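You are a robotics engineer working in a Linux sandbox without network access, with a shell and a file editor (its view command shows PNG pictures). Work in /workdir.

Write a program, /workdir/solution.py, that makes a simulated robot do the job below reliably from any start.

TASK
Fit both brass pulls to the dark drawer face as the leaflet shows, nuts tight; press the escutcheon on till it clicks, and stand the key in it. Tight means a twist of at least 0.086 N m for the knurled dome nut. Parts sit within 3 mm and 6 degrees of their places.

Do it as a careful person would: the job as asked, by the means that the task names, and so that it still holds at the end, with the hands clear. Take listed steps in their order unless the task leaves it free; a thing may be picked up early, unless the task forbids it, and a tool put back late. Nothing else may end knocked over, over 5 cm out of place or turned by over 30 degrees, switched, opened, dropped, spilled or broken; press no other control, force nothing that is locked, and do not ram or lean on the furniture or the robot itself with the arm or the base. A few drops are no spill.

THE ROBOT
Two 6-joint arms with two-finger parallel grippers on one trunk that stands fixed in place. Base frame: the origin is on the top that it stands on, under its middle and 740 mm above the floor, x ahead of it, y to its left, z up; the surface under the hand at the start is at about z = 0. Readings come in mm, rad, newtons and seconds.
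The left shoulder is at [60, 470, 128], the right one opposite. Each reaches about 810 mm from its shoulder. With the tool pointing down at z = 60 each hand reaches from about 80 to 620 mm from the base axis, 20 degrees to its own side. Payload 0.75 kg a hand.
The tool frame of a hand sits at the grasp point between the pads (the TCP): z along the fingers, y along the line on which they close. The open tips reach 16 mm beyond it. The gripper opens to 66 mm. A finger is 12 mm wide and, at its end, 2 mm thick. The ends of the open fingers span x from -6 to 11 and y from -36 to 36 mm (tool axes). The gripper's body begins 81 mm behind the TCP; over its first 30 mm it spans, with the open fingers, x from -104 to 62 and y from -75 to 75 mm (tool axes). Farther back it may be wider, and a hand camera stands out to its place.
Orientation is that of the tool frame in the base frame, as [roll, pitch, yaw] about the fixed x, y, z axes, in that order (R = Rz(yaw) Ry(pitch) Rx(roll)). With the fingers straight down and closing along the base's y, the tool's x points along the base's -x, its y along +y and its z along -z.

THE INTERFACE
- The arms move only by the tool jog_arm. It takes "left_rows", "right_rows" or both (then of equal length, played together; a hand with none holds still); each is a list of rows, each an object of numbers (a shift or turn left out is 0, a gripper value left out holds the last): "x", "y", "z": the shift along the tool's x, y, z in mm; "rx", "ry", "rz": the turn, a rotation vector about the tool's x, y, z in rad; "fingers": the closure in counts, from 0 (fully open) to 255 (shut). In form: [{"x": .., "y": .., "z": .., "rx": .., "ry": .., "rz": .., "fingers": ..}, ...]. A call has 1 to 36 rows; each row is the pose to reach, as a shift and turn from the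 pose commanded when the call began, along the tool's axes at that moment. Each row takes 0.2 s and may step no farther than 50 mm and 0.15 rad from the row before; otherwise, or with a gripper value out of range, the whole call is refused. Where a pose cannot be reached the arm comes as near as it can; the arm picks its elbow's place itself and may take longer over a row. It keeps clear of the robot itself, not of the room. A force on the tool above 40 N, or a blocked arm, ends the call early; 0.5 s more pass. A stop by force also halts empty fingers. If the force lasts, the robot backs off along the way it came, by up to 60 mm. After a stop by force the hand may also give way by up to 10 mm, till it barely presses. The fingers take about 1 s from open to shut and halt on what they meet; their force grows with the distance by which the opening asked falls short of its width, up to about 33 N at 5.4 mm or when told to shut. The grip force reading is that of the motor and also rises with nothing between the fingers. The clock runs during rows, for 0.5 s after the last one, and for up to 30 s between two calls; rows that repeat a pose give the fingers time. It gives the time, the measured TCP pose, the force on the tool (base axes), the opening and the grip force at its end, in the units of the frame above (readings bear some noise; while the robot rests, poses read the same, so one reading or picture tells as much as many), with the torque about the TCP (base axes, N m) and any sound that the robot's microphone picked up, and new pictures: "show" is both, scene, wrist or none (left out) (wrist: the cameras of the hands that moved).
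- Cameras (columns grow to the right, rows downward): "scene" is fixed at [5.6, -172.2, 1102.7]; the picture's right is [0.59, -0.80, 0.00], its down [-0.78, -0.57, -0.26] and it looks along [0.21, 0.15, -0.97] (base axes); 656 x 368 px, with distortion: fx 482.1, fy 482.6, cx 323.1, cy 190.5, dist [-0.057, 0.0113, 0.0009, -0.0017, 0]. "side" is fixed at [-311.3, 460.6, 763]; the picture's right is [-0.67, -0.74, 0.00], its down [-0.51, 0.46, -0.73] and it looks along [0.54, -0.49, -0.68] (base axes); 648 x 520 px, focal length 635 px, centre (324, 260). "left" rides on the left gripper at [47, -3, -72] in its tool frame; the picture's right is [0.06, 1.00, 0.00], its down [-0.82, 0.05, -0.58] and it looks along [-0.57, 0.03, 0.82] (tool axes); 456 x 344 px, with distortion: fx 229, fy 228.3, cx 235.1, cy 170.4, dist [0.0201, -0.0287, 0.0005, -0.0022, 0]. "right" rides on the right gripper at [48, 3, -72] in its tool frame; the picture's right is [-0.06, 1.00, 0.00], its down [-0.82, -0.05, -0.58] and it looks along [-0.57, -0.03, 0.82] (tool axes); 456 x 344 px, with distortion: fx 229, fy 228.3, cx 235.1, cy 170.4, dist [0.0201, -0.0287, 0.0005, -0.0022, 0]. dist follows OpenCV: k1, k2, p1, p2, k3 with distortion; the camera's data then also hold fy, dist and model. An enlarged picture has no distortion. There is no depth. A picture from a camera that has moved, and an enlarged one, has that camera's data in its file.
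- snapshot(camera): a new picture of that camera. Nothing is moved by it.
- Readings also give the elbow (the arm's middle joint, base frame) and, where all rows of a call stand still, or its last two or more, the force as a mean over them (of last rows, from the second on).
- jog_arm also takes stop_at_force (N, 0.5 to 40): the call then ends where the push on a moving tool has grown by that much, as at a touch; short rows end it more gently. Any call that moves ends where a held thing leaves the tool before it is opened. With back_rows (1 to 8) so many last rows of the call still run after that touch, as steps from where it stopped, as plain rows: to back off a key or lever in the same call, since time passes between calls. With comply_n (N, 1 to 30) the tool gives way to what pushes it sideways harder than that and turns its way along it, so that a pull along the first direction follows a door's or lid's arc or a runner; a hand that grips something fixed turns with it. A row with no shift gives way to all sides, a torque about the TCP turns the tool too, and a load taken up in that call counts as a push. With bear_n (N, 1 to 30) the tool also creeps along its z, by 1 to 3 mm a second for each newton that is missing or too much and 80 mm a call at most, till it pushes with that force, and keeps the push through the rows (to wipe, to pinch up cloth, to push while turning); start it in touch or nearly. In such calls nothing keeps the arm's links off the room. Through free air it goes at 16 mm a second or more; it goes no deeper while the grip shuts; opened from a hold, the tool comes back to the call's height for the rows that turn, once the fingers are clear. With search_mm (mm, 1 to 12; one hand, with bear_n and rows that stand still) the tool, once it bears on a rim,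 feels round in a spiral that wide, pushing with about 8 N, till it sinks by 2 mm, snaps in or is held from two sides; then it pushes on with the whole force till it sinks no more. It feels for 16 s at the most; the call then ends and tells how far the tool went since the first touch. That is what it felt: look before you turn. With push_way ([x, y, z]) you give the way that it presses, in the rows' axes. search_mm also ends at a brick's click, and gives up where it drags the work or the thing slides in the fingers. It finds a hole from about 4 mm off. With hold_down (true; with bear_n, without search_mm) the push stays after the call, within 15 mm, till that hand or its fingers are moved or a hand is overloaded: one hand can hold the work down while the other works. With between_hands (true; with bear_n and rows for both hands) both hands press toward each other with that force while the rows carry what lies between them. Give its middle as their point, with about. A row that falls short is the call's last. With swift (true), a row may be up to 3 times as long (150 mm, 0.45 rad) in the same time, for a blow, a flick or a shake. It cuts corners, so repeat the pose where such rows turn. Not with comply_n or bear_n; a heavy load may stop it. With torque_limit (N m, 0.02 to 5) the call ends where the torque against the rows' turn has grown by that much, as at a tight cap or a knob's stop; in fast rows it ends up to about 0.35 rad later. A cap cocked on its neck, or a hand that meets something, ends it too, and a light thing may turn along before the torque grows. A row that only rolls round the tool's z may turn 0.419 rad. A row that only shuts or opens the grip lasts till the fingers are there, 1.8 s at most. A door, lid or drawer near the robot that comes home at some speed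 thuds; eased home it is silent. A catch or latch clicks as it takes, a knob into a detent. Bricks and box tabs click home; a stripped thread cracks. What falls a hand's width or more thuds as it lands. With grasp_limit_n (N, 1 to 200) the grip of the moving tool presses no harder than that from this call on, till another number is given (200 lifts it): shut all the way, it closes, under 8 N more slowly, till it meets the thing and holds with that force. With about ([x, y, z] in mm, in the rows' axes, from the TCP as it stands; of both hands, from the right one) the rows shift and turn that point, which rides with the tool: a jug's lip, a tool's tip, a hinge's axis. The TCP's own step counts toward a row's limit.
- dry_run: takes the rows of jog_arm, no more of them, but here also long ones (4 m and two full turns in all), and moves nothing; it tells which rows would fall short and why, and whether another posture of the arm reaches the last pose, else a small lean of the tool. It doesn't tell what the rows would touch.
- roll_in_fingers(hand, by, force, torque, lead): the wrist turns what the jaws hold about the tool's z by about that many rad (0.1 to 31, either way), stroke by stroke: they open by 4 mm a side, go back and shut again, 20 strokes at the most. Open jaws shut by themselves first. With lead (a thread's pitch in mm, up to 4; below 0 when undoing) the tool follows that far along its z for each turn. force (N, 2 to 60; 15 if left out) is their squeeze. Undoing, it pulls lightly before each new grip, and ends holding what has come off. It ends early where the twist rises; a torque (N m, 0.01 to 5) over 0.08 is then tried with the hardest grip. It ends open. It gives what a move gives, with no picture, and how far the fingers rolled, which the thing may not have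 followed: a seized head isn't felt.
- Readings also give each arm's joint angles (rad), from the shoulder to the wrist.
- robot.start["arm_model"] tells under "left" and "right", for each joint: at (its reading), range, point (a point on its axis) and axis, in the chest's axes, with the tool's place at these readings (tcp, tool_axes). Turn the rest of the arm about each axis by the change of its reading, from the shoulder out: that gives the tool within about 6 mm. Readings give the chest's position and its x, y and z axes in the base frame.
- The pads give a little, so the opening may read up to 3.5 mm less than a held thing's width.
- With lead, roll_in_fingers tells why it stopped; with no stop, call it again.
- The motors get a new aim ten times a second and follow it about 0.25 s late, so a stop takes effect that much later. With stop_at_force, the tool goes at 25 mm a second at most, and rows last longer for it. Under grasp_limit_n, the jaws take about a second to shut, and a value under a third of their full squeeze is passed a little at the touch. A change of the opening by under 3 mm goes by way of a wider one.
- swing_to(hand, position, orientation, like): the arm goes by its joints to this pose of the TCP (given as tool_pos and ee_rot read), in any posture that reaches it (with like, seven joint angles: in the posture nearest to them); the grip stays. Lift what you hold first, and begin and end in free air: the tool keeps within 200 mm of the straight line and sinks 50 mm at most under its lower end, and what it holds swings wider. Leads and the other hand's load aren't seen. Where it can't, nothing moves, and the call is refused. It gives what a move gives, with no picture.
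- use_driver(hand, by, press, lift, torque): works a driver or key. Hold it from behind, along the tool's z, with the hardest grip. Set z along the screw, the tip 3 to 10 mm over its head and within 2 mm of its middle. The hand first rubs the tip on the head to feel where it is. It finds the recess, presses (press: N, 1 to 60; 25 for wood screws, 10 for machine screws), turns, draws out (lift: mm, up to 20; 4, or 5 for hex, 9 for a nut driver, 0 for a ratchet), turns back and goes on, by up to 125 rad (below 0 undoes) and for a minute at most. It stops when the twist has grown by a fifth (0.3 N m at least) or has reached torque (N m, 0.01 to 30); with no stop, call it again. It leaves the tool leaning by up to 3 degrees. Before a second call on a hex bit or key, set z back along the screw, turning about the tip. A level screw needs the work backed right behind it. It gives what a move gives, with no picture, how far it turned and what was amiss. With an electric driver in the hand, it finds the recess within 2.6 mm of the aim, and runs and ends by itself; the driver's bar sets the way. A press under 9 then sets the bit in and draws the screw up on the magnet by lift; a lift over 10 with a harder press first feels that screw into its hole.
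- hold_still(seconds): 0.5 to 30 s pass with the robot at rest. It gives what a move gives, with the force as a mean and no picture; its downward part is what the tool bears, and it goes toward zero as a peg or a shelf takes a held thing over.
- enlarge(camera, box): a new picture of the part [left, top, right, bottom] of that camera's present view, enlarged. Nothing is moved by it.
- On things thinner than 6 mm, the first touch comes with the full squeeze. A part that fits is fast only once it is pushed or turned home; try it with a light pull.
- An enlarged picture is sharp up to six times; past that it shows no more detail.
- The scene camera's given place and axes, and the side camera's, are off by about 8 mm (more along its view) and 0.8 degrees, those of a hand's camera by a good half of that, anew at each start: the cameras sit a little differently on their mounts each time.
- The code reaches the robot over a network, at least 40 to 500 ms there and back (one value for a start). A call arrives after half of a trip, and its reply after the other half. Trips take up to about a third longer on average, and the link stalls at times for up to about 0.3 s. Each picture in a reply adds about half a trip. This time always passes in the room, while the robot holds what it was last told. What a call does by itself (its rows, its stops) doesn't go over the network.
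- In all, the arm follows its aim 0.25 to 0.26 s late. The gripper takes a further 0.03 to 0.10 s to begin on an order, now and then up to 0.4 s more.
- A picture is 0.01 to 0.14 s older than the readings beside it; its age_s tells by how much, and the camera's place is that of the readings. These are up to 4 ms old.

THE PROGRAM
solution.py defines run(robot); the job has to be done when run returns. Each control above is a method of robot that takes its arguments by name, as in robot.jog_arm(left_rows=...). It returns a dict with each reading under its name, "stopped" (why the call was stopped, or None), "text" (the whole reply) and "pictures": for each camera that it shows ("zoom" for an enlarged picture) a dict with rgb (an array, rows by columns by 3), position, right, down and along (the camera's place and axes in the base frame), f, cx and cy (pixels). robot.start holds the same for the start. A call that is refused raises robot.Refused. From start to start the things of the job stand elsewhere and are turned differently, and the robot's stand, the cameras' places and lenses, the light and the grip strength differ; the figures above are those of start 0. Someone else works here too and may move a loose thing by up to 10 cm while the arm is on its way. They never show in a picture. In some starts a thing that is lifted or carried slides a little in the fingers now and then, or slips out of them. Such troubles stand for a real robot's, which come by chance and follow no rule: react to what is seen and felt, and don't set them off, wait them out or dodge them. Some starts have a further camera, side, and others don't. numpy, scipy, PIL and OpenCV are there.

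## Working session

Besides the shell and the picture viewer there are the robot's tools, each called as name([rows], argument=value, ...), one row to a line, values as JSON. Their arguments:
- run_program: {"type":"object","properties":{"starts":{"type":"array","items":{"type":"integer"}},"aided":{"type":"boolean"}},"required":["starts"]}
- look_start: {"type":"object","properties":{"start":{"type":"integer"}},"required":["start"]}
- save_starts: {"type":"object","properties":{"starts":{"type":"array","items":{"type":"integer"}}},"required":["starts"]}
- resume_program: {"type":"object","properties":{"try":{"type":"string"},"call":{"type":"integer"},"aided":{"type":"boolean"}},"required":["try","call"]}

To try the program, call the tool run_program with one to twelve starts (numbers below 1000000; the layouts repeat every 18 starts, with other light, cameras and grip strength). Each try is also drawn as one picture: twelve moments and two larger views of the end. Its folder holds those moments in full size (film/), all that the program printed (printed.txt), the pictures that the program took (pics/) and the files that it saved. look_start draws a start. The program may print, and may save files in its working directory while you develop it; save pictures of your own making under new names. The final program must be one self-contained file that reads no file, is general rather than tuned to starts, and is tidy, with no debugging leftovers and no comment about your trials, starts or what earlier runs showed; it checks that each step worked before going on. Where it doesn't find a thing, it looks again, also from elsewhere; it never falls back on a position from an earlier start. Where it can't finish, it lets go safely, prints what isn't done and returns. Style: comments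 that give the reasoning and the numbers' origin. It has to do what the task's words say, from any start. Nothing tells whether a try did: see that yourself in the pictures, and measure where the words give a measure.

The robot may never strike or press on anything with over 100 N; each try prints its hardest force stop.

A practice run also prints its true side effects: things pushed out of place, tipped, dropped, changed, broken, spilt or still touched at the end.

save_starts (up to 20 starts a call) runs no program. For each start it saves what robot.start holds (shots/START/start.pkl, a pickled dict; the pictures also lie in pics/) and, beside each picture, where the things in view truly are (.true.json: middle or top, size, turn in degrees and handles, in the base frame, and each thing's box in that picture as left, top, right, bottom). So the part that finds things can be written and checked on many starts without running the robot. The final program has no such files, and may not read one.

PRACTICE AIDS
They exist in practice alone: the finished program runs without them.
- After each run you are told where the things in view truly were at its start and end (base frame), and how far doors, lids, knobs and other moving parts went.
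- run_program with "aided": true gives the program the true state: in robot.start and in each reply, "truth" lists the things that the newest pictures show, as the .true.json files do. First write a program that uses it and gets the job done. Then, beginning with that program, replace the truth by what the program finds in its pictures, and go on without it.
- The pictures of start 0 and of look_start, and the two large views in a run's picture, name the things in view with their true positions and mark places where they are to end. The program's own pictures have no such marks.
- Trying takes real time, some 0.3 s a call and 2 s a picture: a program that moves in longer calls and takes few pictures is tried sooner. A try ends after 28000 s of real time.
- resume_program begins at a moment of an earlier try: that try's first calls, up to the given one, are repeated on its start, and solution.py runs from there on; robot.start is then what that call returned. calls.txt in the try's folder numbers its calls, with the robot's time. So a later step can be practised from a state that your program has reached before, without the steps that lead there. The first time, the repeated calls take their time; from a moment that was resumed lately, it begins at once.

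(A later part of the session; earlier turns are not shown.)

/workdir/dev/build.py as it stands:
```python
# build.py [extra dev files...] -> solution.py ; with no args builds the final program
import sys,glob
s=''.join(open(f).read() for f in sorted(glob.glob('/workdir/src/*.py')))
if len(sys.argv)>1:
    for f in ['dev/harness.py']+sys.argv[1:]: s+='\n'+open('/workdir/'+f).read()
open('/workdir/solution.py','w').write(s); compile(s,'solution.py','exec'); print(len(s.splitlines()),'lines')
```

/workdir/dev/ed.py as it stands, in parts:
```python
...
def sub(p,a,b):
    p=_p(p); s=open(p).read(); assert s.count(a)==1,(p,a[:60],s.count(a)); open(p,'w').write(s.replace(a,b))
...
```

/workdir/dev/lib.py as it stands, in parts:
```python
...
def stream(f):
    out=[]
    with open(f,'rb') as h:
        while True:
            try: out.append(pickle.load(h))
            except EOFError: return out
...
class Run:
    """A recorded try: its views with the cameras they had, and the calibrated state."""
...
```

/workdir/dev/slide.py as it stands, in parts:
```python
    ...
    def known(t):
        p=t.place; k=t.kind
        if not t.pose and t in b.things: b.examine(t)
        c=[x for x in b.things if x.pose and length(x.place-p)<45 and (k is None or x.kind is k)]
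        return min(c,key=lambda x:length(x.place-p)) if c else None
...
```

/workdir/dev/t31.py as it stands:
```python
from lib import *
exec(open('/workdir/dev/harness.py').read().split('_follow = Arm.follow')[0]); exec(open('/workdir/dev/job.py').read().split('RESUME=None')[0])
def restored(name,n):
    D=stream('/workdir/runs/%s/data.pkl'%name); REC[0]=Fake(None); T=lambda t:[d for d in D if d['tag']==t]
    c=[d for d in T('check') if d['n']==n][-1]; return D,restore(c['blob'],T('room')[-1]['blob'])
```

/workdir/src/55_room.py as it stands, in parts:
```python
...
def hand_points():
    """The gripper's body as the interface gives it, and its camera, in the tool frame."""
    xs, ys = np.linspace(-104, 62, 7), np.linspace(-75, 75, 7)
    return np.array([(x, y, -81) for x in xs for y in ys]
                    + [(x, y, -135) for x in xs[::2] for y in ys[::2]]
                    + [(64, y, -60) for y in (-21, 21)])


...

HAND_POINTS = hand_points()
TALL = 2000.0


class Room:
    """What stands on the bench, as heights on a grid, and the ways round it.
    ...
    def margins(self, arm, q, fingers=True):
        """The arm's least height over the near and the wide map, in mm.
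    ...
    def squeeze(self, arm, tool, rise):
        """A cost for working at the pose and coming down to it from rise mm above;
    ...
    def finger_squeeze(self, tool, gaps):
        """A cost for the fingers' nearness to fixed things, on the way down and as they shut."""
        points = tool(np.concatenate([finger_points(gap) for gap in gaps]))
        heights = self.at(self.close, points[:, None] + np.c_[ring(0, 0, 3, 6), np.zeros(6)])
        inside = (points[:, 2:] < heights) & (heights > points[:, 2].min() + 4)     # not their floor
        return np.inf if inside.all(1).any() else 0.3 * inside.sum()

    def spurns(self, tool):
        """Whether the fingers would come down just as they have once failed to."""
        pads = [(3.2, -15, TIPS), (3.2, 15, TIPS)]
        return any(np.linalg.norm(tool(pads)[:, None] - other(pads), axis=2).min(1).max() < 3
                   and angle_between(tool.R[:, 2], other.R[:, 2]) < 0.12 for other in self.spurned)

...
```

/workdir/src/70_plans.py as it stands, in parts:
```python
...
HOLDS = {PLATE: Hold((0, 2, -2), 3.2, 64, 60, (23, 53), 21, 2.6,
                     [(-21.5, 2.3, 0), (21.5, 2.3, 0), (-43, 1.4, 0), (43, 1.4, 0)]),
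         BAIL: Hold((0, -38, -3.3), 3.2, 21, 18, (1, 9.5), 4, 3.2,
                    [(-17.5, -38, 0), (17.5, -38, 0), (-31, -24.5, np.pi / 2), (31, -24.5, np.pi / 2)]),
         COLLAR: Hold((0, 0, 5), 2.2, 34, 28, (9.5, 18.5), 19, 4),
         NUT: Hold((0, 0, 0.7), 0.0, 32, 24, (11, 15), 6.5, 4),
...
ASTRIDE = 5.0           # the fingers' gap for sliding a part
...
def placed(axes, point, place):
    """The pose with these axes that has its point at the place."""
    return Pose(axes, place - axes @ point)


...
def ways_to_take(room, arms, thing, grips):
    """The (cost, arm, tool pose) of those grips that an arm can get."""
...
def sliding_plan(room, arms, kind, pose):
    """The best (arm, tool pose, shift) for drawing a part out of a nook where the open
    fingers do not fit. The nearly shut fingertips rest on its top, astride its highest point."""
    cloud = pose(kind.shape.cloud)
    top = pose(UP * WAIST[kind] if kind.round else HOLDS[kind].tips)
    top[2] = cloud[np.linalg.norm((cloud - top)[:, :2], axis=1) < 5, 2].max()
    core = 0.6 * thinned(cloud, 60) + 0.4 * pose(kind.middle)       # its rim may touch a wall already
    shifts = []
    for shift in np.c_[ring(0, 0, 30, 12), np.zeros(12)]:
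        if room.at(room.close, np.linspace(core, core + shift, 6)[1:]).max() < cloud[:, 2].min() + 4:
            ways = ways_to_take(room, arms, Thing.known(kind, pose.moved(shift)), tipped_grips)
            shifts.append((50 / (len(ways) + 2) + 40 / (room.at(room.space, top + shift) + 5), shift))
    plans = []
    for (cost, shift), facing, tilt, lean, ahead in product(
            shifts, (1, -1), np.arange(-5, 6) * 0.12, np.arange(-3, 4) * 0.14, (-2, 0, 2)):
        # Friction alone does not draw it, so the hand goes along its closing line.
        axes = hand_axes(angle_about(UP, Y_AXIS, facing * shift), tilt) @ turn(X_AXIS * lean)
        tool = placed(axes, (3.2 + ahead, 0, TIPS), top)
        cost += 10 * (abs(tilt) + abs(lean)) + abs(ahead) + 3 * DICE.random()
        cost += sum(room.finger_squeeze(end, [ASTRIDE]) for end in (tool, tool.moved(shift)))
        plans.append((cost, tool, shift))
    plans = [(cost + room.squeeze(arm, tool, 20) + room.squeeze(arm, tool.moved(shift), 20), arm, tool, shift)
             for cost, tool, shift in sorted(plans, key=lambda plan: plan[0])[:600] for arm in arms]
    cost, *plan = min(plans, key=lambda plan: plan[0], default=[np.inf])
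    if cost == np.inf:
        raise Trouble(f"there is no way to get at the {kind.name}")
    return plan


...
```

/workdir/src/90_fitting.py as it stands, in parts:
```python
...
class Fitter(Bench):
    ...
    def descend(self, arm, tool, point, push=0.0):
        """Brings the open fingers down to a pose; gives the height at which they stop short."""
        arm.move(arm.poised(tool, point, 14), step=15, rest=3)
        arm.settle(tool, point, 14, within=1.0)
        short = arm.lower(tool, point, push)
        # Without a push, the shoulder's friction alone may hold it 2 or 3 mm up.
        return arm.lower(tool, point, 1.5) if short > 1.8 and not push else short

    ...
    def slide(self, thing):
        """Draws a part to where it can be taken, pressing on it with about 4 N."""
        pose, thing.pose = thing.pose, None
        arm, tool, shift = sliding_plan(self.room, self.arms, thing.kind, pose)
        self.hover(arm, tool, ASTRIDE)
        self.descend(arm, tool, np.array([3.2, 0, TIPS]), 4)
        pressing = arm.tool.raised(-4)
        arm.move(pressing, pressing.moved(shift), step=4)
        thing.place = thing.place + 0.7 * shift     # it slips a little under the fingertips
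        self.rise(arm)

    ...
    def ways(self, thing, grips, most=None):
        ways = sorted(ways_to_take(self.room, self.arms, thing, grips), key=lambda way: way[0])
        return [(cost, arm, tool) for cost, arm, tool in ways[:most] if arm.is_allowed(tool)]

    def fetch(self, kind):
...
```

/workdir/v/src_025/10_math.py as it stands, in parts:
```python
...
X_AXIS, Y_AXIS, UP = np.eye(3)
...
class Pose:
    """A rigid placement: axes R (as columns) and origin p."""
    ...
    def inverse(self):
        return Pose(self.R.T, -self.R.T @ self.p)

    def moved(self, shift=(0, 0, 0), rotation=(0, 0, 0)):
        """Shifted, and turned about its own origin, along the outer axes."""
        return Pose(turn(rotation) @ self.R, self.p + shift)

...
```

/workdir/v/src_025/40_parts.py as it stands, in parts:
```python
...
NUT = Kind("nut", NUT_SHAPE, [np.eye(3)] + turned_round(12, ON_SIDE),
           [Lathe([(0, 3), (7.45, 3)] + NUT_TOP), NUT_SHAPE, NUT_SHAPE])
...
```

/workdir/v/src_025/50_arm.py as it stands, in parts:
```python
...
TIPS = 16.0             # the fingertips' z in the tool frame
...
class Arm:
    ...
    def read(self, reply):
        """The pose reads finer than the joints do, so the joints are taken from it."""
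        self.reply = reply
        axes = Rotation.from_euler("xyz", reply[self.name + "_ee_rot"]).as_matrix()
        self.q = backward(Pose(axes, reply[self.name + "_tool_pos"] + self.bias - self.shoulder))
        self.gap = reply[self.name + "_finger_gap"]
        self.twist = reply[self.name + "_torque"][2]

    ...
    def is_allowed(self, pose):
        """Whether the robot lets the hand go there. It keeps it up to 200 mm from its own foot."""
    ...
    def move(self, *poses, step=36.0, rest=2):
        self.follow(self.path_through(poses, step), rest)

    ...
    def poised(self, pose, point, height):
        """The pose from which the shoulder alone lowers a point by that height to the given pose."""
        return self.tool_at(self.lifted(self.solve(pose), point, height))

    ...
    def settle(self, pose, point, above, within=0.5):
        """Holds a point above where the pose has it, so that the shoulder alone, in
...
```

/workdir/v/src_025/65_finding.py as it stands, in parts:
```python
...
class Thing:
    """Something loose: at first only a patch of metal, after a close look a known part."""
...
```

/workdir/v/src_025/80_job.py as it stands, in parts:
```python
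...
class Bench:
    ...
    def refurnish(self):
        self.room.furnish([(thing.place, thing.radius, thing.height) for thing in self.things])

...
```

```bash
cd /workdir; for s in 8 10 15; do echo == $s; grep "SLID\|RESCUE\|TROUBLE" runs/027_start$s/log.txt | cut -c1-140; done; ls runs/027_start5 runs/027_start5/film | head -40
```

```text
== 8
[112 158] RESCUE 0 nut [ 67.  60. -29.] t0 13 25.0
[127 201] RESCUE ok
[138 214] RESCUE 0 nut [ 70. -75. -29.] t0 30 0.6
[153 247] RESCUE ok
[173 272] TROUBLE the fingers shut to 0.0 mm, which is not a nut
[216 340] SLID in nut from [ 79.  68. -30.] t0 to [ 93.  64. -30.] t0
[216 340] RESCUE 0 nut [ 93.  64. -30.] t0 0 99.0
[231 367] SLID out nut from [ 93.  64. -30.] t0 to [ 89.  91. -30.] t0
[231 367] RESCUE 1 nut [ 89.  91. -30.] t0 17 3.3
[245 393] RESCUE ok
[287 467] SLID in nut from [ 78. -66. -30.] t0 to [103. -61. -30.] t0
[287 467] RESCUE 0 nut [103. -61. -30.] t0 0 99.0
[301 493] SLID out nut from [103. -61. -30.] t0 to [103. -61. -30.] t0
[301 493] RESCUE 1 nut [103. -61. -30.] t0 0 99.0
[320 528] SLID out nut from [103. -61. -30.] t0 to [102. -62. -29.] t0
[320 528] RESCUE 2 nut [102. -62. -29.] t0 0 99.0
[334 555] SLID out nut from [102. -62. -29.] t0 to [102. -65. -30.] t0
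[334 555] RESCUE 3 nut [102. -65. -30.] t0 2 24.1
[355 598] TROUBLE the right arm does not come to rest where it should
[364 608] RESCUE 4 nut [102. -65. -29.] t0 0 99.0
[383 645] SLID out nut from [102. -65. -29.] t0 to [102. -72. -30.] t0
[383 645] RESCUE 5 nut [102. -72. -30.] t0 10 4.5
[404 680] TROUBLE the right arm does not come to rest where it should
== 10
[109 172] RESCUE 0 nut [ 32.  66. -30.] t0 30 4.1
[126 207] RESCUE ok
[132 217] RESCUE 0 collar [  3. -83. -30.] t0 30 0.5
[147 248] RESCUE ok
[199 349] SLID in nut from [ 80. -69. -29.] t0 to [103. -58. -30.] t0
[199 349] RESCUE 0 nut [103. -58. -30.] t0 0 99.0
[213 377] SLID out nut from [103. -58. -30.] t0 to [102. -57. -30.] t0
[213 377] RESCUE 1 nut [102. -57. -30.] t0 0 99.0
[232 413] SLID out nut from [102. -57. -30.] t0 to [102. -56. -30.] t0
[232 413] RESCUE 2 nut [102. -56. -30.] t0 0 99.0
[252 451] TROUBLE the right arm does not come to rest where it should
[261 464] RESCUE 3 nut [102. -56. -30.] t0 0 99.0
[281 504] TROUBLE the right arm does not come to rest where it should
[290 518] RESCUE 4 nut [102. -56. -29.] t0 0 99.0
[310 558] TROUBLE the right arm does not come to rest where it should
[319 570] RESCUE 5 nut [102. -56. -30.] t0 0 99.0
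[339 608] TROUBLE the right arm does not come to rest where it should
[391 700] SLID in collar from [ 76.  71. -30.] t0 to [ 86.  66. -30.] t0
[391 700] RESCUE 0 collar [ 86.  66. -30.] t0 30 6.1
[411 739] RESCUE ok
== 15
[109 176] RESCUE 0 collar [ 74. -75. -30.] t1 30 1.0
[125 214] RESCUE ok
[131 221] RESCUE 0 nut [-76.  77. -30.] t0 30 1.2
[146 255] RESCUE ok
[202 376] SLID in nut from [ 80.  67. -29.] t0 to [100.  67. -29.] t0
[202 376] RESCUE 0 nut [100.  67. -29.] t0 0 99.0
[215 406] SLID out nut from [100.  67. -29.] t0 to [ 96.  92. -29.] t0
[215 406] RESCUE 1 nut [ 96.  92. -29.] t0 7 3.8
[230 439] RESCUE ok
runs/027_start5:
calls.txt
data.pkl
film
film.png
log.txt
pics
printed.txt
rec.pkl
solution.py

runs/027_start5/film:
00_0s.png
01_22s.png
02_50s.png
03_74s.png
04_104s.png
05_149s.png
06_206s.png
07_259s.png
08_323s.png
09_402s.png
10_502s.png
11_607s.png
```

```bash
cd /workdir; cat > dev/t49.py <<'E'
from t31 import *
name=sys.argv[1]; r=Run(name)
D=stream('/workdir/runs/%s/data.pkl'%name); n=[d['n'] for d in D if d['tag']=='check'][0]
D,b=restored(name,n); F_=b.face.inverse()
print('face',b.face.p,b.face.yaw)
for k in eval(sys.argv[2]):
    c=r.R[k]; rep=c[2]
    a=b.arms[sys.argv[3]=='right']
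    if a.name+'_tool_pos' not in rep: continue
    a.read(rep); t=a.tool
    print(k,c[0],'tips',F_(t((3.2,0,TIPS))).round(1),'z axis',(b.face.R.T@t.R[:,2]).round(2),'y',(b.face.R.T@t.R[:,1]).round(2),'q',a.q.round(2),'F',rep[a.name+'_contact_force'],'marg',np.round(b.room.margins(a,a.q)), 'fs',b.room.finger_squeeze(t,[5]))
E
python dev/t49.py 027_start5 "list(range(188,196))+list(range(217,224))+list(range(273,279))" right
```

```text
face [270.79   6.83  36.  ] -1.5575251516701984
188 jog_arm tips [ 110.5 -104.6   86.7] z axis [ 0.12  0.21 -0.97] y [-0.86  0.51  0.  ] q [ 1.44  0.15  1.71 -0.27  1.39  2.03] F [0.4, 6.6, -1.0] marg [122. 122.] fs 0.0
189 jog_arm tips [101.5 -55.2  22.7] z axis [ 0.12  0.41 -0.91] y [ 0.03 -0.91 -0.41] q [ 1.43  0.29  1.8  -0.52  1.16  0.06] F [-0.9, 0.4, 1.5] marg [20. 20.] fs 0.0
190 swing_to tips [102.2 -56.1  21.8] z axis [ 0.12  0.4  -0.91] y [ 0.03 -0.92 -0.4 ] q [ 1.43  0.29  1.8  -0.51  1.17  0.06] F [0.9, 1.5, -1.8] marg [19. 19.] fs 0.0
191 jog_arm tips [ 99.3 -55.6  -1.4] z axis [ 0.08  0.42 -0.91] y [ 0.02 -0.91 -0.42] q [ 1.43  0.31  1.85 -0.55  1.06  0.13] F [-4.6, -3.8, 17.7] marg [-4. -4.] fs 0.0
192 jog_arm tips [ 99.2 -55.6  -1.2] z axis [ 0.1   0.42 -0.9 ] y [ 0.02 -0.91 -0.42] q [ 1.43  0.32  1.84 -0.54  1.08  0.12] F [-6.9, -12.6, 14.6] marg [-4. -4.] fs 0.0
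193 jog_arm tips [ 99.3 -55.6  -1.4] z axis [ 0.09  0.42 -0.9 ] y [ 0.02 -0.91 -0.42] q [ 1.43  0.31  1.85 -0.55  1.07  0.13] F [-4.7, -4.5, 20.6] marg [-4. -4.] fs 0.0
194 jog_arm tips [ 99.3 -55.6  -1.2] z axis [ 0.11  0.42 -0.9 ] y [ 0.02 -0.91 -0.42] q [ 1.44  0.33  1.83 -0.55  1.1   0.13] F [-6.9, -13.9, 19.4] marg [-4. -4.] fs 0.0
195 jog_arm tips [ 99.3 -55.7  -1.4] z axis [ 0.09  0.42 -0.9 ] y [ 0.02 -0.91 -0.42] q [ 1.44  0.32  1.84 -0.55  1.08  0.13] F [-8.2, -7.1, 26.8] marg [-4. -4.] fs 0.0
217 jog_arm tips [131.8 -67.9  44.9] z axis [-0.  0. -1.] y [-0.86  0.51  0.  ] q [ 1.19  0.11  1.89 -0.05  1.14  1.73] F [2.3, 4.2, -0.1] marg [51. 45.] fs 0.0
218 jog_arm tips [103.5 -56.9  16.1] z axis [ 0.02  0.4  -0.92] y [-0.01 -0.92 -0.4 ] q [ 1.42  0.23  1.91 -0.53  1.02  0.11] F [-0.3, 1.6, 2.5] marg [14. 14.] fs 0.0
219 swing_to tips [102.9 -57.4  15.7] z axis [ 0.01  0.4  -0.92] y [-0.   -0.92 -0.4 ] q [ 1.42  0.23  1.91 -0.53  1.01  0.11] F [-0.4, 0.6, 1.7] marg [15. 14.] fs 0.0
220 jog_arm tips [102.6 -55.6  -2.2] z axis [-0.01  0.42 -0.91] y [-0.03 -0.91 -0.42] q [ 1.42  0.25  1.95 -0.57  0.94  0.2 ] F [-11.4, -11.0, 32.5] marg [-4. -4.] fs 7.199999999999999
221 jog_arm tips [102.5 -55.5  -2. ] z axis [-0.01  0.42 -0.91] y [-0.03 -0.91 -0.42] q [ 1.42  0.25  1.95 -0.58  0.94  0.2 ] F [-0.5, -1.2, -0.2] marg [-4. -4.] fs 7.199999999999999
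222 swing_to tips [102.5 -55.5  -2. ] z axis [-0.01  0.42 -0.91] y [-0.03 -0.91 -0.42] q [ 1.42  0.25  1.95 -0.58  0.94  0.2 ] F [-0.3, -0.7, 1.1] marg [-4. -4.] fs 7.199999999999999
223 jog_arm tips [105.2 -53.8  26.6] z axis [-0.01  0.41 -0.91] y [-0.04 -0.91 -0.41] q [ 1.42  0.19  1.92 -0.54  1.02  0.14] F [-0.2, -0.1, -3.8] marg [25. 25.] fs 0.0
273 jog_arm tips [ 66.6 -43.7  40. ] z axis [ 0.15  0.2  -0.97] y [-0.85  0.52 -0.02] q [ 1.31  0.39  1.52 -0.28  1.34  1.93] F [-1.9, -6.3, -1.8] marg [39. 39.] fs 0.0
274 jog_arm tips [101.1 -56.2  23. ] z axis [ 0.    0.4  -0.91] y [-0.01 -0.91 -0.4 ] q [ 1.42  0.21  1.9  -0.53  1.02  0.12] F [0.9, 7.6, -1.7] marg [22. 21.] fs 0.0
275 swing_to tips [100.6 -55.9  22.8] z axis [-0.    0.4  -0.92] y [-0.02 -0.92 -0.4 ] q [ 1.42  0.21  1.9  -0.52  1.02  0.11] F [-0.3, 0.9, 0.8] marg [21. 21.] fs 0.0
276 jog_arm tips [102.1 -56.3  -2.3] z axis [-0.01  0.42 -0.91] y [-0.02 -0.91 -0.42] q [ 1.42  0.25  1.95 -0.57  0.94  0.19] F [-9.4, -10.1, 31.1] marg [-4. -5.] fs 5.3999999999999995
277 jog_arm tips [102.  -56.1  -2.1] z axis [-0.01  0.41 -0.91] y [-0.03 -0.91 -0.41] q [ 1.42  0.25  1.95 -0.57  0.94  0.19] F [-0.1, -0.5, 1.0] marg [-4. -4.] fs 5.3999999999999995
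278 swing_to tips [102.  -55.9  -2. ] z axis [-0.01  0.42 -0.91] y [-0.03 -0.91 -0.42] q [ 1.42  0.25  1.95 -0.57  0.94  0.19] F [0.4, -1.6, 0.8] marg [-4. -4.] fs 6.6
```

```bash
cd /workdir; cat > dev/t50.py <<'E'
from t31 import *
name='027_start5'; D=stream('/workdir/runs/%s/data.pkl'%name); n=[d['n'] for d in D if d['tag']=='check'][0]
D,b=restored(name,n); b.things=[]; b.refurnish(); room=b.room; F_=b.face.inverse()
for x,y in [(103,-55),(103,-58),(103,-61),(102,-65),(93,-64),(100,-67),(93,64),(100,67),(103,61),(95,60),(-103,-61),(-100,-66)]:
    pose=Pose(p=b.face((x,y,-36)))
    th=Thing.known(NUT,pose); room.spurned=[]
    w=ways_to_take(room,b.arms,th,cramped_grips)
    try:
        arm,tool,shift=sliding_plan(room,b.arms,NUT,pose); pt=np.array([3.2,0,TIPS])
        print(x,y,'cramped',len(w),'%.1f'%min([c[0] for c in w]+[99]),'| slide',arm.name,(b.face.R.T@shift).round(),'z',(b.face.R.T@tool.R[:,2]).round(2),'fs',[round(room.finger_squeeze(t,[ASTRIDE]),1) for t in (tool,tool.moved(shift),arm.poised(tool,pt,14),arm.poised(tool,pt,7))])
    except Trouble as t: print(x,y,len(w),t)
E
python dev/t50.py
```

```text
103 -55 cramped 0 99.0 | slide right [ -0. -30.   0.] z [ 0.11  0.41 -0.91] fs [np.float64(17.7), np.float64(0.0), inf, inf]
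103 -58 cramped 0 99.0 | slide right [ -0. -30.   0.] z [ 0.11  0.41 -0.91] fs [np.float64(9.3), np.float64(0.0), np.float64(4.5), np.float64(8.1)]
103 -61 cramped 0 99.0 | slide right [ -0. -30.   0.] z [ 0.11  0.41 -0.91] fs [np.float64(0.0), np.float64(0.0), np.float64(1.2), np.float64(0.6)]
102 -65 cramped 0 99.0 | slide right [ -0. -30.   0.] z [ 0.24  0.14 -0.96] fs [np.float64(1.8), np.float64(0.0), np.float64(0.0), np.float64(0.9)]
93 -64 cramped 8 13.7 | slide right [ -0. -30.   0.] z [ 0.    0.28 -0.96] fs [np.float64(0.0), np.float64(0.0), np.float64(0.0), np.float64(0.0)]
100 -67 cramped 18 10.8 | slide right [ -0. -30.   0.] z [ 0.12  0.27 -0.95] fs [np.float64(0.0), np.float64(0.0), np.float64(0.0), np.float64(0.0)]
93 64 cramped 0 99.0 | slide right [ 0. 30.  0.] z [ 0.24 -0.   -0.97] fs [np.float64(5.4), np.float64(0.0), np.float64(0.0), np.float64(1.8)]
100 67 cramped 0 99.0 | slide right [ 0. 30.  0.] z [ 0.  0. -1.] fs [np.float64(3.3), np.float64(0.0), np.float64(0.0), np.float64(0.0)]
103 61 cramped 0 99.0 | slide right [-30.   0.   0.] z [ 0.14 -0.12 -0.98] fs [np.float64(13.5), np.float64(0.9), np.float64(0.0), np.float64(2.4)]
95 60 cramped 0 99.0 | slide right [ 0. 30.  0.] z [ 0.12 -0.14 -0.98] fs [np.float64(10.5), np.float64(0.0), np.float64(1.2), np.float64(6.0)]
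-103 -61 cramped 0 99.0 | slide left [ -0. -30.   0.] z [ 0.    0.28 -0.96] fs [np.float64(5.4), np.float64(0.0), np.float64(1.5), np.float64(3.6)]
-100 -66 cramped 10 17.1 | slide left [ -0. -30.   0.] z [-0.12  0.14 -0.98] fs [np.float64(0.6), np.float64(0.0), np.float64(0.0), np.float64(0.0)]
```

```bash
cd /workdir; cat dev/ed.py; cat > v/e1.py <<'E'
import sys; sys.path.insert(0,'dev')
from ed import *
sub('55_room.py','''    def spurns(self, tool):''','''    def approach_squeeze(self, arm, tool, gap):
        """The same where the hand pauses above a pose, which is some millimetres to the side of it."""
        return self.finger_squeeze(arm.poised(tool, PADS_MIDDLE, PAUSE), [gap])

    def spurns(self, tool):''')
sub('55_room.py','''HAND_POINTS = hand_points()
TALL = 2000.0
''','''HAND_POINTS = hand_points()
PADS_MIDDLE = np.array([3.2, 0, TIPS])      # between the fingertips, in the tool frame
PAUSE = 14.0            # so far above a part, the fingers are steered finely before they come down
TALL = 2000.0
''')
sub('70_plans.py','''        cost += sum(room.finger_squeeze(end, [ASTRIDE]) for end in (tool, tool.moved(shift)))
        plans.append((cost, tool, shift))
    plans = [(cost + room.squeeze(arm, tool, 20) + room.squeeze(arm, tool.moved(shift), 20), arm, tool, shift)
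             for cost, tool, shift in sorted(plans, key=lambda plan: plan[0])[:600] for arm in arms]
    cost, *plan = min(plans, key=lambda plan: plan[0], default=[np.inf])
''','''        squeeze = sum(room.finger_squeeze(end, [ASTRIDE]) for end in (tool, tool.moved(shift)))
        if squeeze < 7:     # the fingers may brush a wall, but must not come down on top of it
            plans.append((cost + squeeze, tool, shift))
    plans = [(cost + room.squeeze(arm, tool, 20) + room.squeeze(arm, tool.moved(shift), 20), arm, tool, shift)
             for cost, tool, shift in sorted(plans, key=lambda plan: plan[0])[:600]
             for arm in arms if room.approach_squeeze(arm, tool, ASTRIDE) < 2]
    cost, *plan = min(plans, key=lambda plan: plan[0], default=[np.inf])
''')
sub('70_plans.py','placed(axes, (3.2 + ahead, 0, TIPS), top)','placed(axes, PADS_MIDDLE + ahead * X_AXIS, top)')
sub('90_fitting.py','''        arm.move(arm.poised(tool, point, 14), step=15, rest=3)
        arm.settle(tool, point, 14, within=1.0)''','''        arm.move(arm.poised(tool, point, PAUSE), step=15, rest=3)
        arm.settle(tool, point, PAUSE, within=1.0)''')
sub('90_fitting.py','self.descend(arm, tool, np.array([3.2, 0, TIPS]), 4)','self.descend(arm, tool, PADS_MIDDLE, 4)')
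sub('90_fitting.py','''        ways = sorted(ways_to_take(self.room, self.arms, thing, grips), key=lambda way: way[0])
        return [(cost, arm, tool) for cost, arm, tool in ways[:most] if arm.is_allowed(tool)]
''','''        """The ways to take a thing that the robot allows, the best first."""
        ways = ways_to_take(self.room, self.arms, thing, grips)
        if thing.kind.round:        # small enough to lie in a nook
            ways = [(cost + self.room.approach_squeeze(arm, tool, HOLDS[thing.kind].opening), arm, tool)
                    for cost, arm, tool in ways]
        return [(cost, arm, tool) for cost, arm, tool in sorted(ways, key=lambda way: way[0])[:most]
                if cost < np.inf and arm.is_allowed(tool)]
''')
E
python v/e1.py; python dev/t50.py; grep -n "round" src/40_parts.py | head
```

```text
def _p(p): return '/workdir/src/'+p.replace('src/','')
def sub(p,a,b):
    p=_p(p); s=open(p).read(); assert s.count(a)==1,(p,a[:60],s.count(a)); open(p,'w').write(s.replace(a,b))
def between(p,a,b,new):
    p=_p(p); s=open(p).read(); assert s.count(a)==1,(p,a,s.count(a)); i=s.index(a); j=s.index(b,i) if b else len(s); open(p,'w').write(s[:i]+new+s[j:])
103 -55 0 there is no way to get at the nut
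103 -58 0 there is no way to get at the nut
103 -61 cramped 0 99.0 | slide right [ -0. -30.   0.] z [ 0.11  0.41 -0.91] fs [np.float64(0.0), np.float64(0.0), np.float64(1.2), np.float64(0.6)]
102 -65 cramped 0 99.0 | slide right [ -0. -30.   0.] z [ 0.24  0.14 -0.96] fs [np.float64(1.8), np.float64(0.0), np.float64(0.0), np.float64(0.9)]
93 -64 cramped 8 13.7 | slide right [ -0. -30.   0.] z [ 0.    0.28 -0.96] fs [np.float64(0.0), np.float64(0.0), np.float64(0.0), np.float64(0.0)]
100 -67 cramped 18 10.8 | slide right [ -0. -30.   0.] z [ 0.12  0.27 -0.95] fs [np.float64(0.0), np.float64(0.0), np.float64(0.0), np.float64(0.0)]
93 64 cramped 0 99.0 | slide right [ 0. 30.  0.] z [ 0.24 -0.   -0.97] fs [np.float64(5.4), np.float64(0.0), np.float64(0.0), np.float64(1.8)]
100 67 cramped 0 99.0 | slide right [ 0. 30.  0.] z [ 0.  0. -1.] fs [np.float64(3.3), np.float64(0.0), np.float64(0.0), np.float64(0.0)]
103 61 0 there is no way to get at the nut
95 60 cramped 0 99.0 | slide right [-30.   0.   0.] z [-0.   -0.35 -0.94] fs [np.float64(0.9), np.float64(0.0), np.float64(0.0), np.float64(0.0)]
-103 -61 cramped 0 99.0 | slide left [ -0. -30.   0.] z [ 0.    0.28 -0.96] fs [np.float64(5.4), np.float64(0.0), np.float64(1.5), np.float64(3.6)]
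-100 -66 cramped 10 17.1 | slide left [ -0. -30.   0.] z [-0.12  0.14 -0.98] fs [np.float64(0.6), np.float64(0.0), np.float64(0.0), np.float64(0.0)]
20:    Metal seen at a grazing angle mirrors what is round it and loses its own colour.
26:        self.round = isinstance(shape, Lathe)
32:        return self.shining[1 - round(unit(way)[2] / 1.4)]
65:def turned_round(count, attitude=np.eye(3)):
77:    (13.5, -21.3), (6, -19), (0, -24)]), [ring(38, 0, 3), ring(-38, 0, 3)], 2.0), turned_round(36))
81:# Origin: on the underside, in the round of the keyhole.
88:    turned_round(48))
96:            turned_round(36))
102:              [np.eye(3), ON_HEAD] + turned_round(8, ON_SIDE) + turned_round(8, ON_NECK_AND_RIM),
107:NUT = Kind("nut", NUT_SHAPE, [np.eye(3)] + turned_round(12, ON_SIDE),
```

```bash
cd /workdir; awk 'length>120{print FILENAME": "FNR}' src/*.py; python dev/build.py dev/job.py; rm -rf v/src_028; cp -r src v/src_028; python -m pyflakes solution.py 2>&1 | head; free -g | head -2; df -h /workdir | tail -1
```

```text
2696 lines
python3.13: No module named pyflakes
               total        used        free      shared  buff/cache   available
Mem:               3           0           3           0           0           3
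/dev/vda        252G  3.5G   78G   5% /
```

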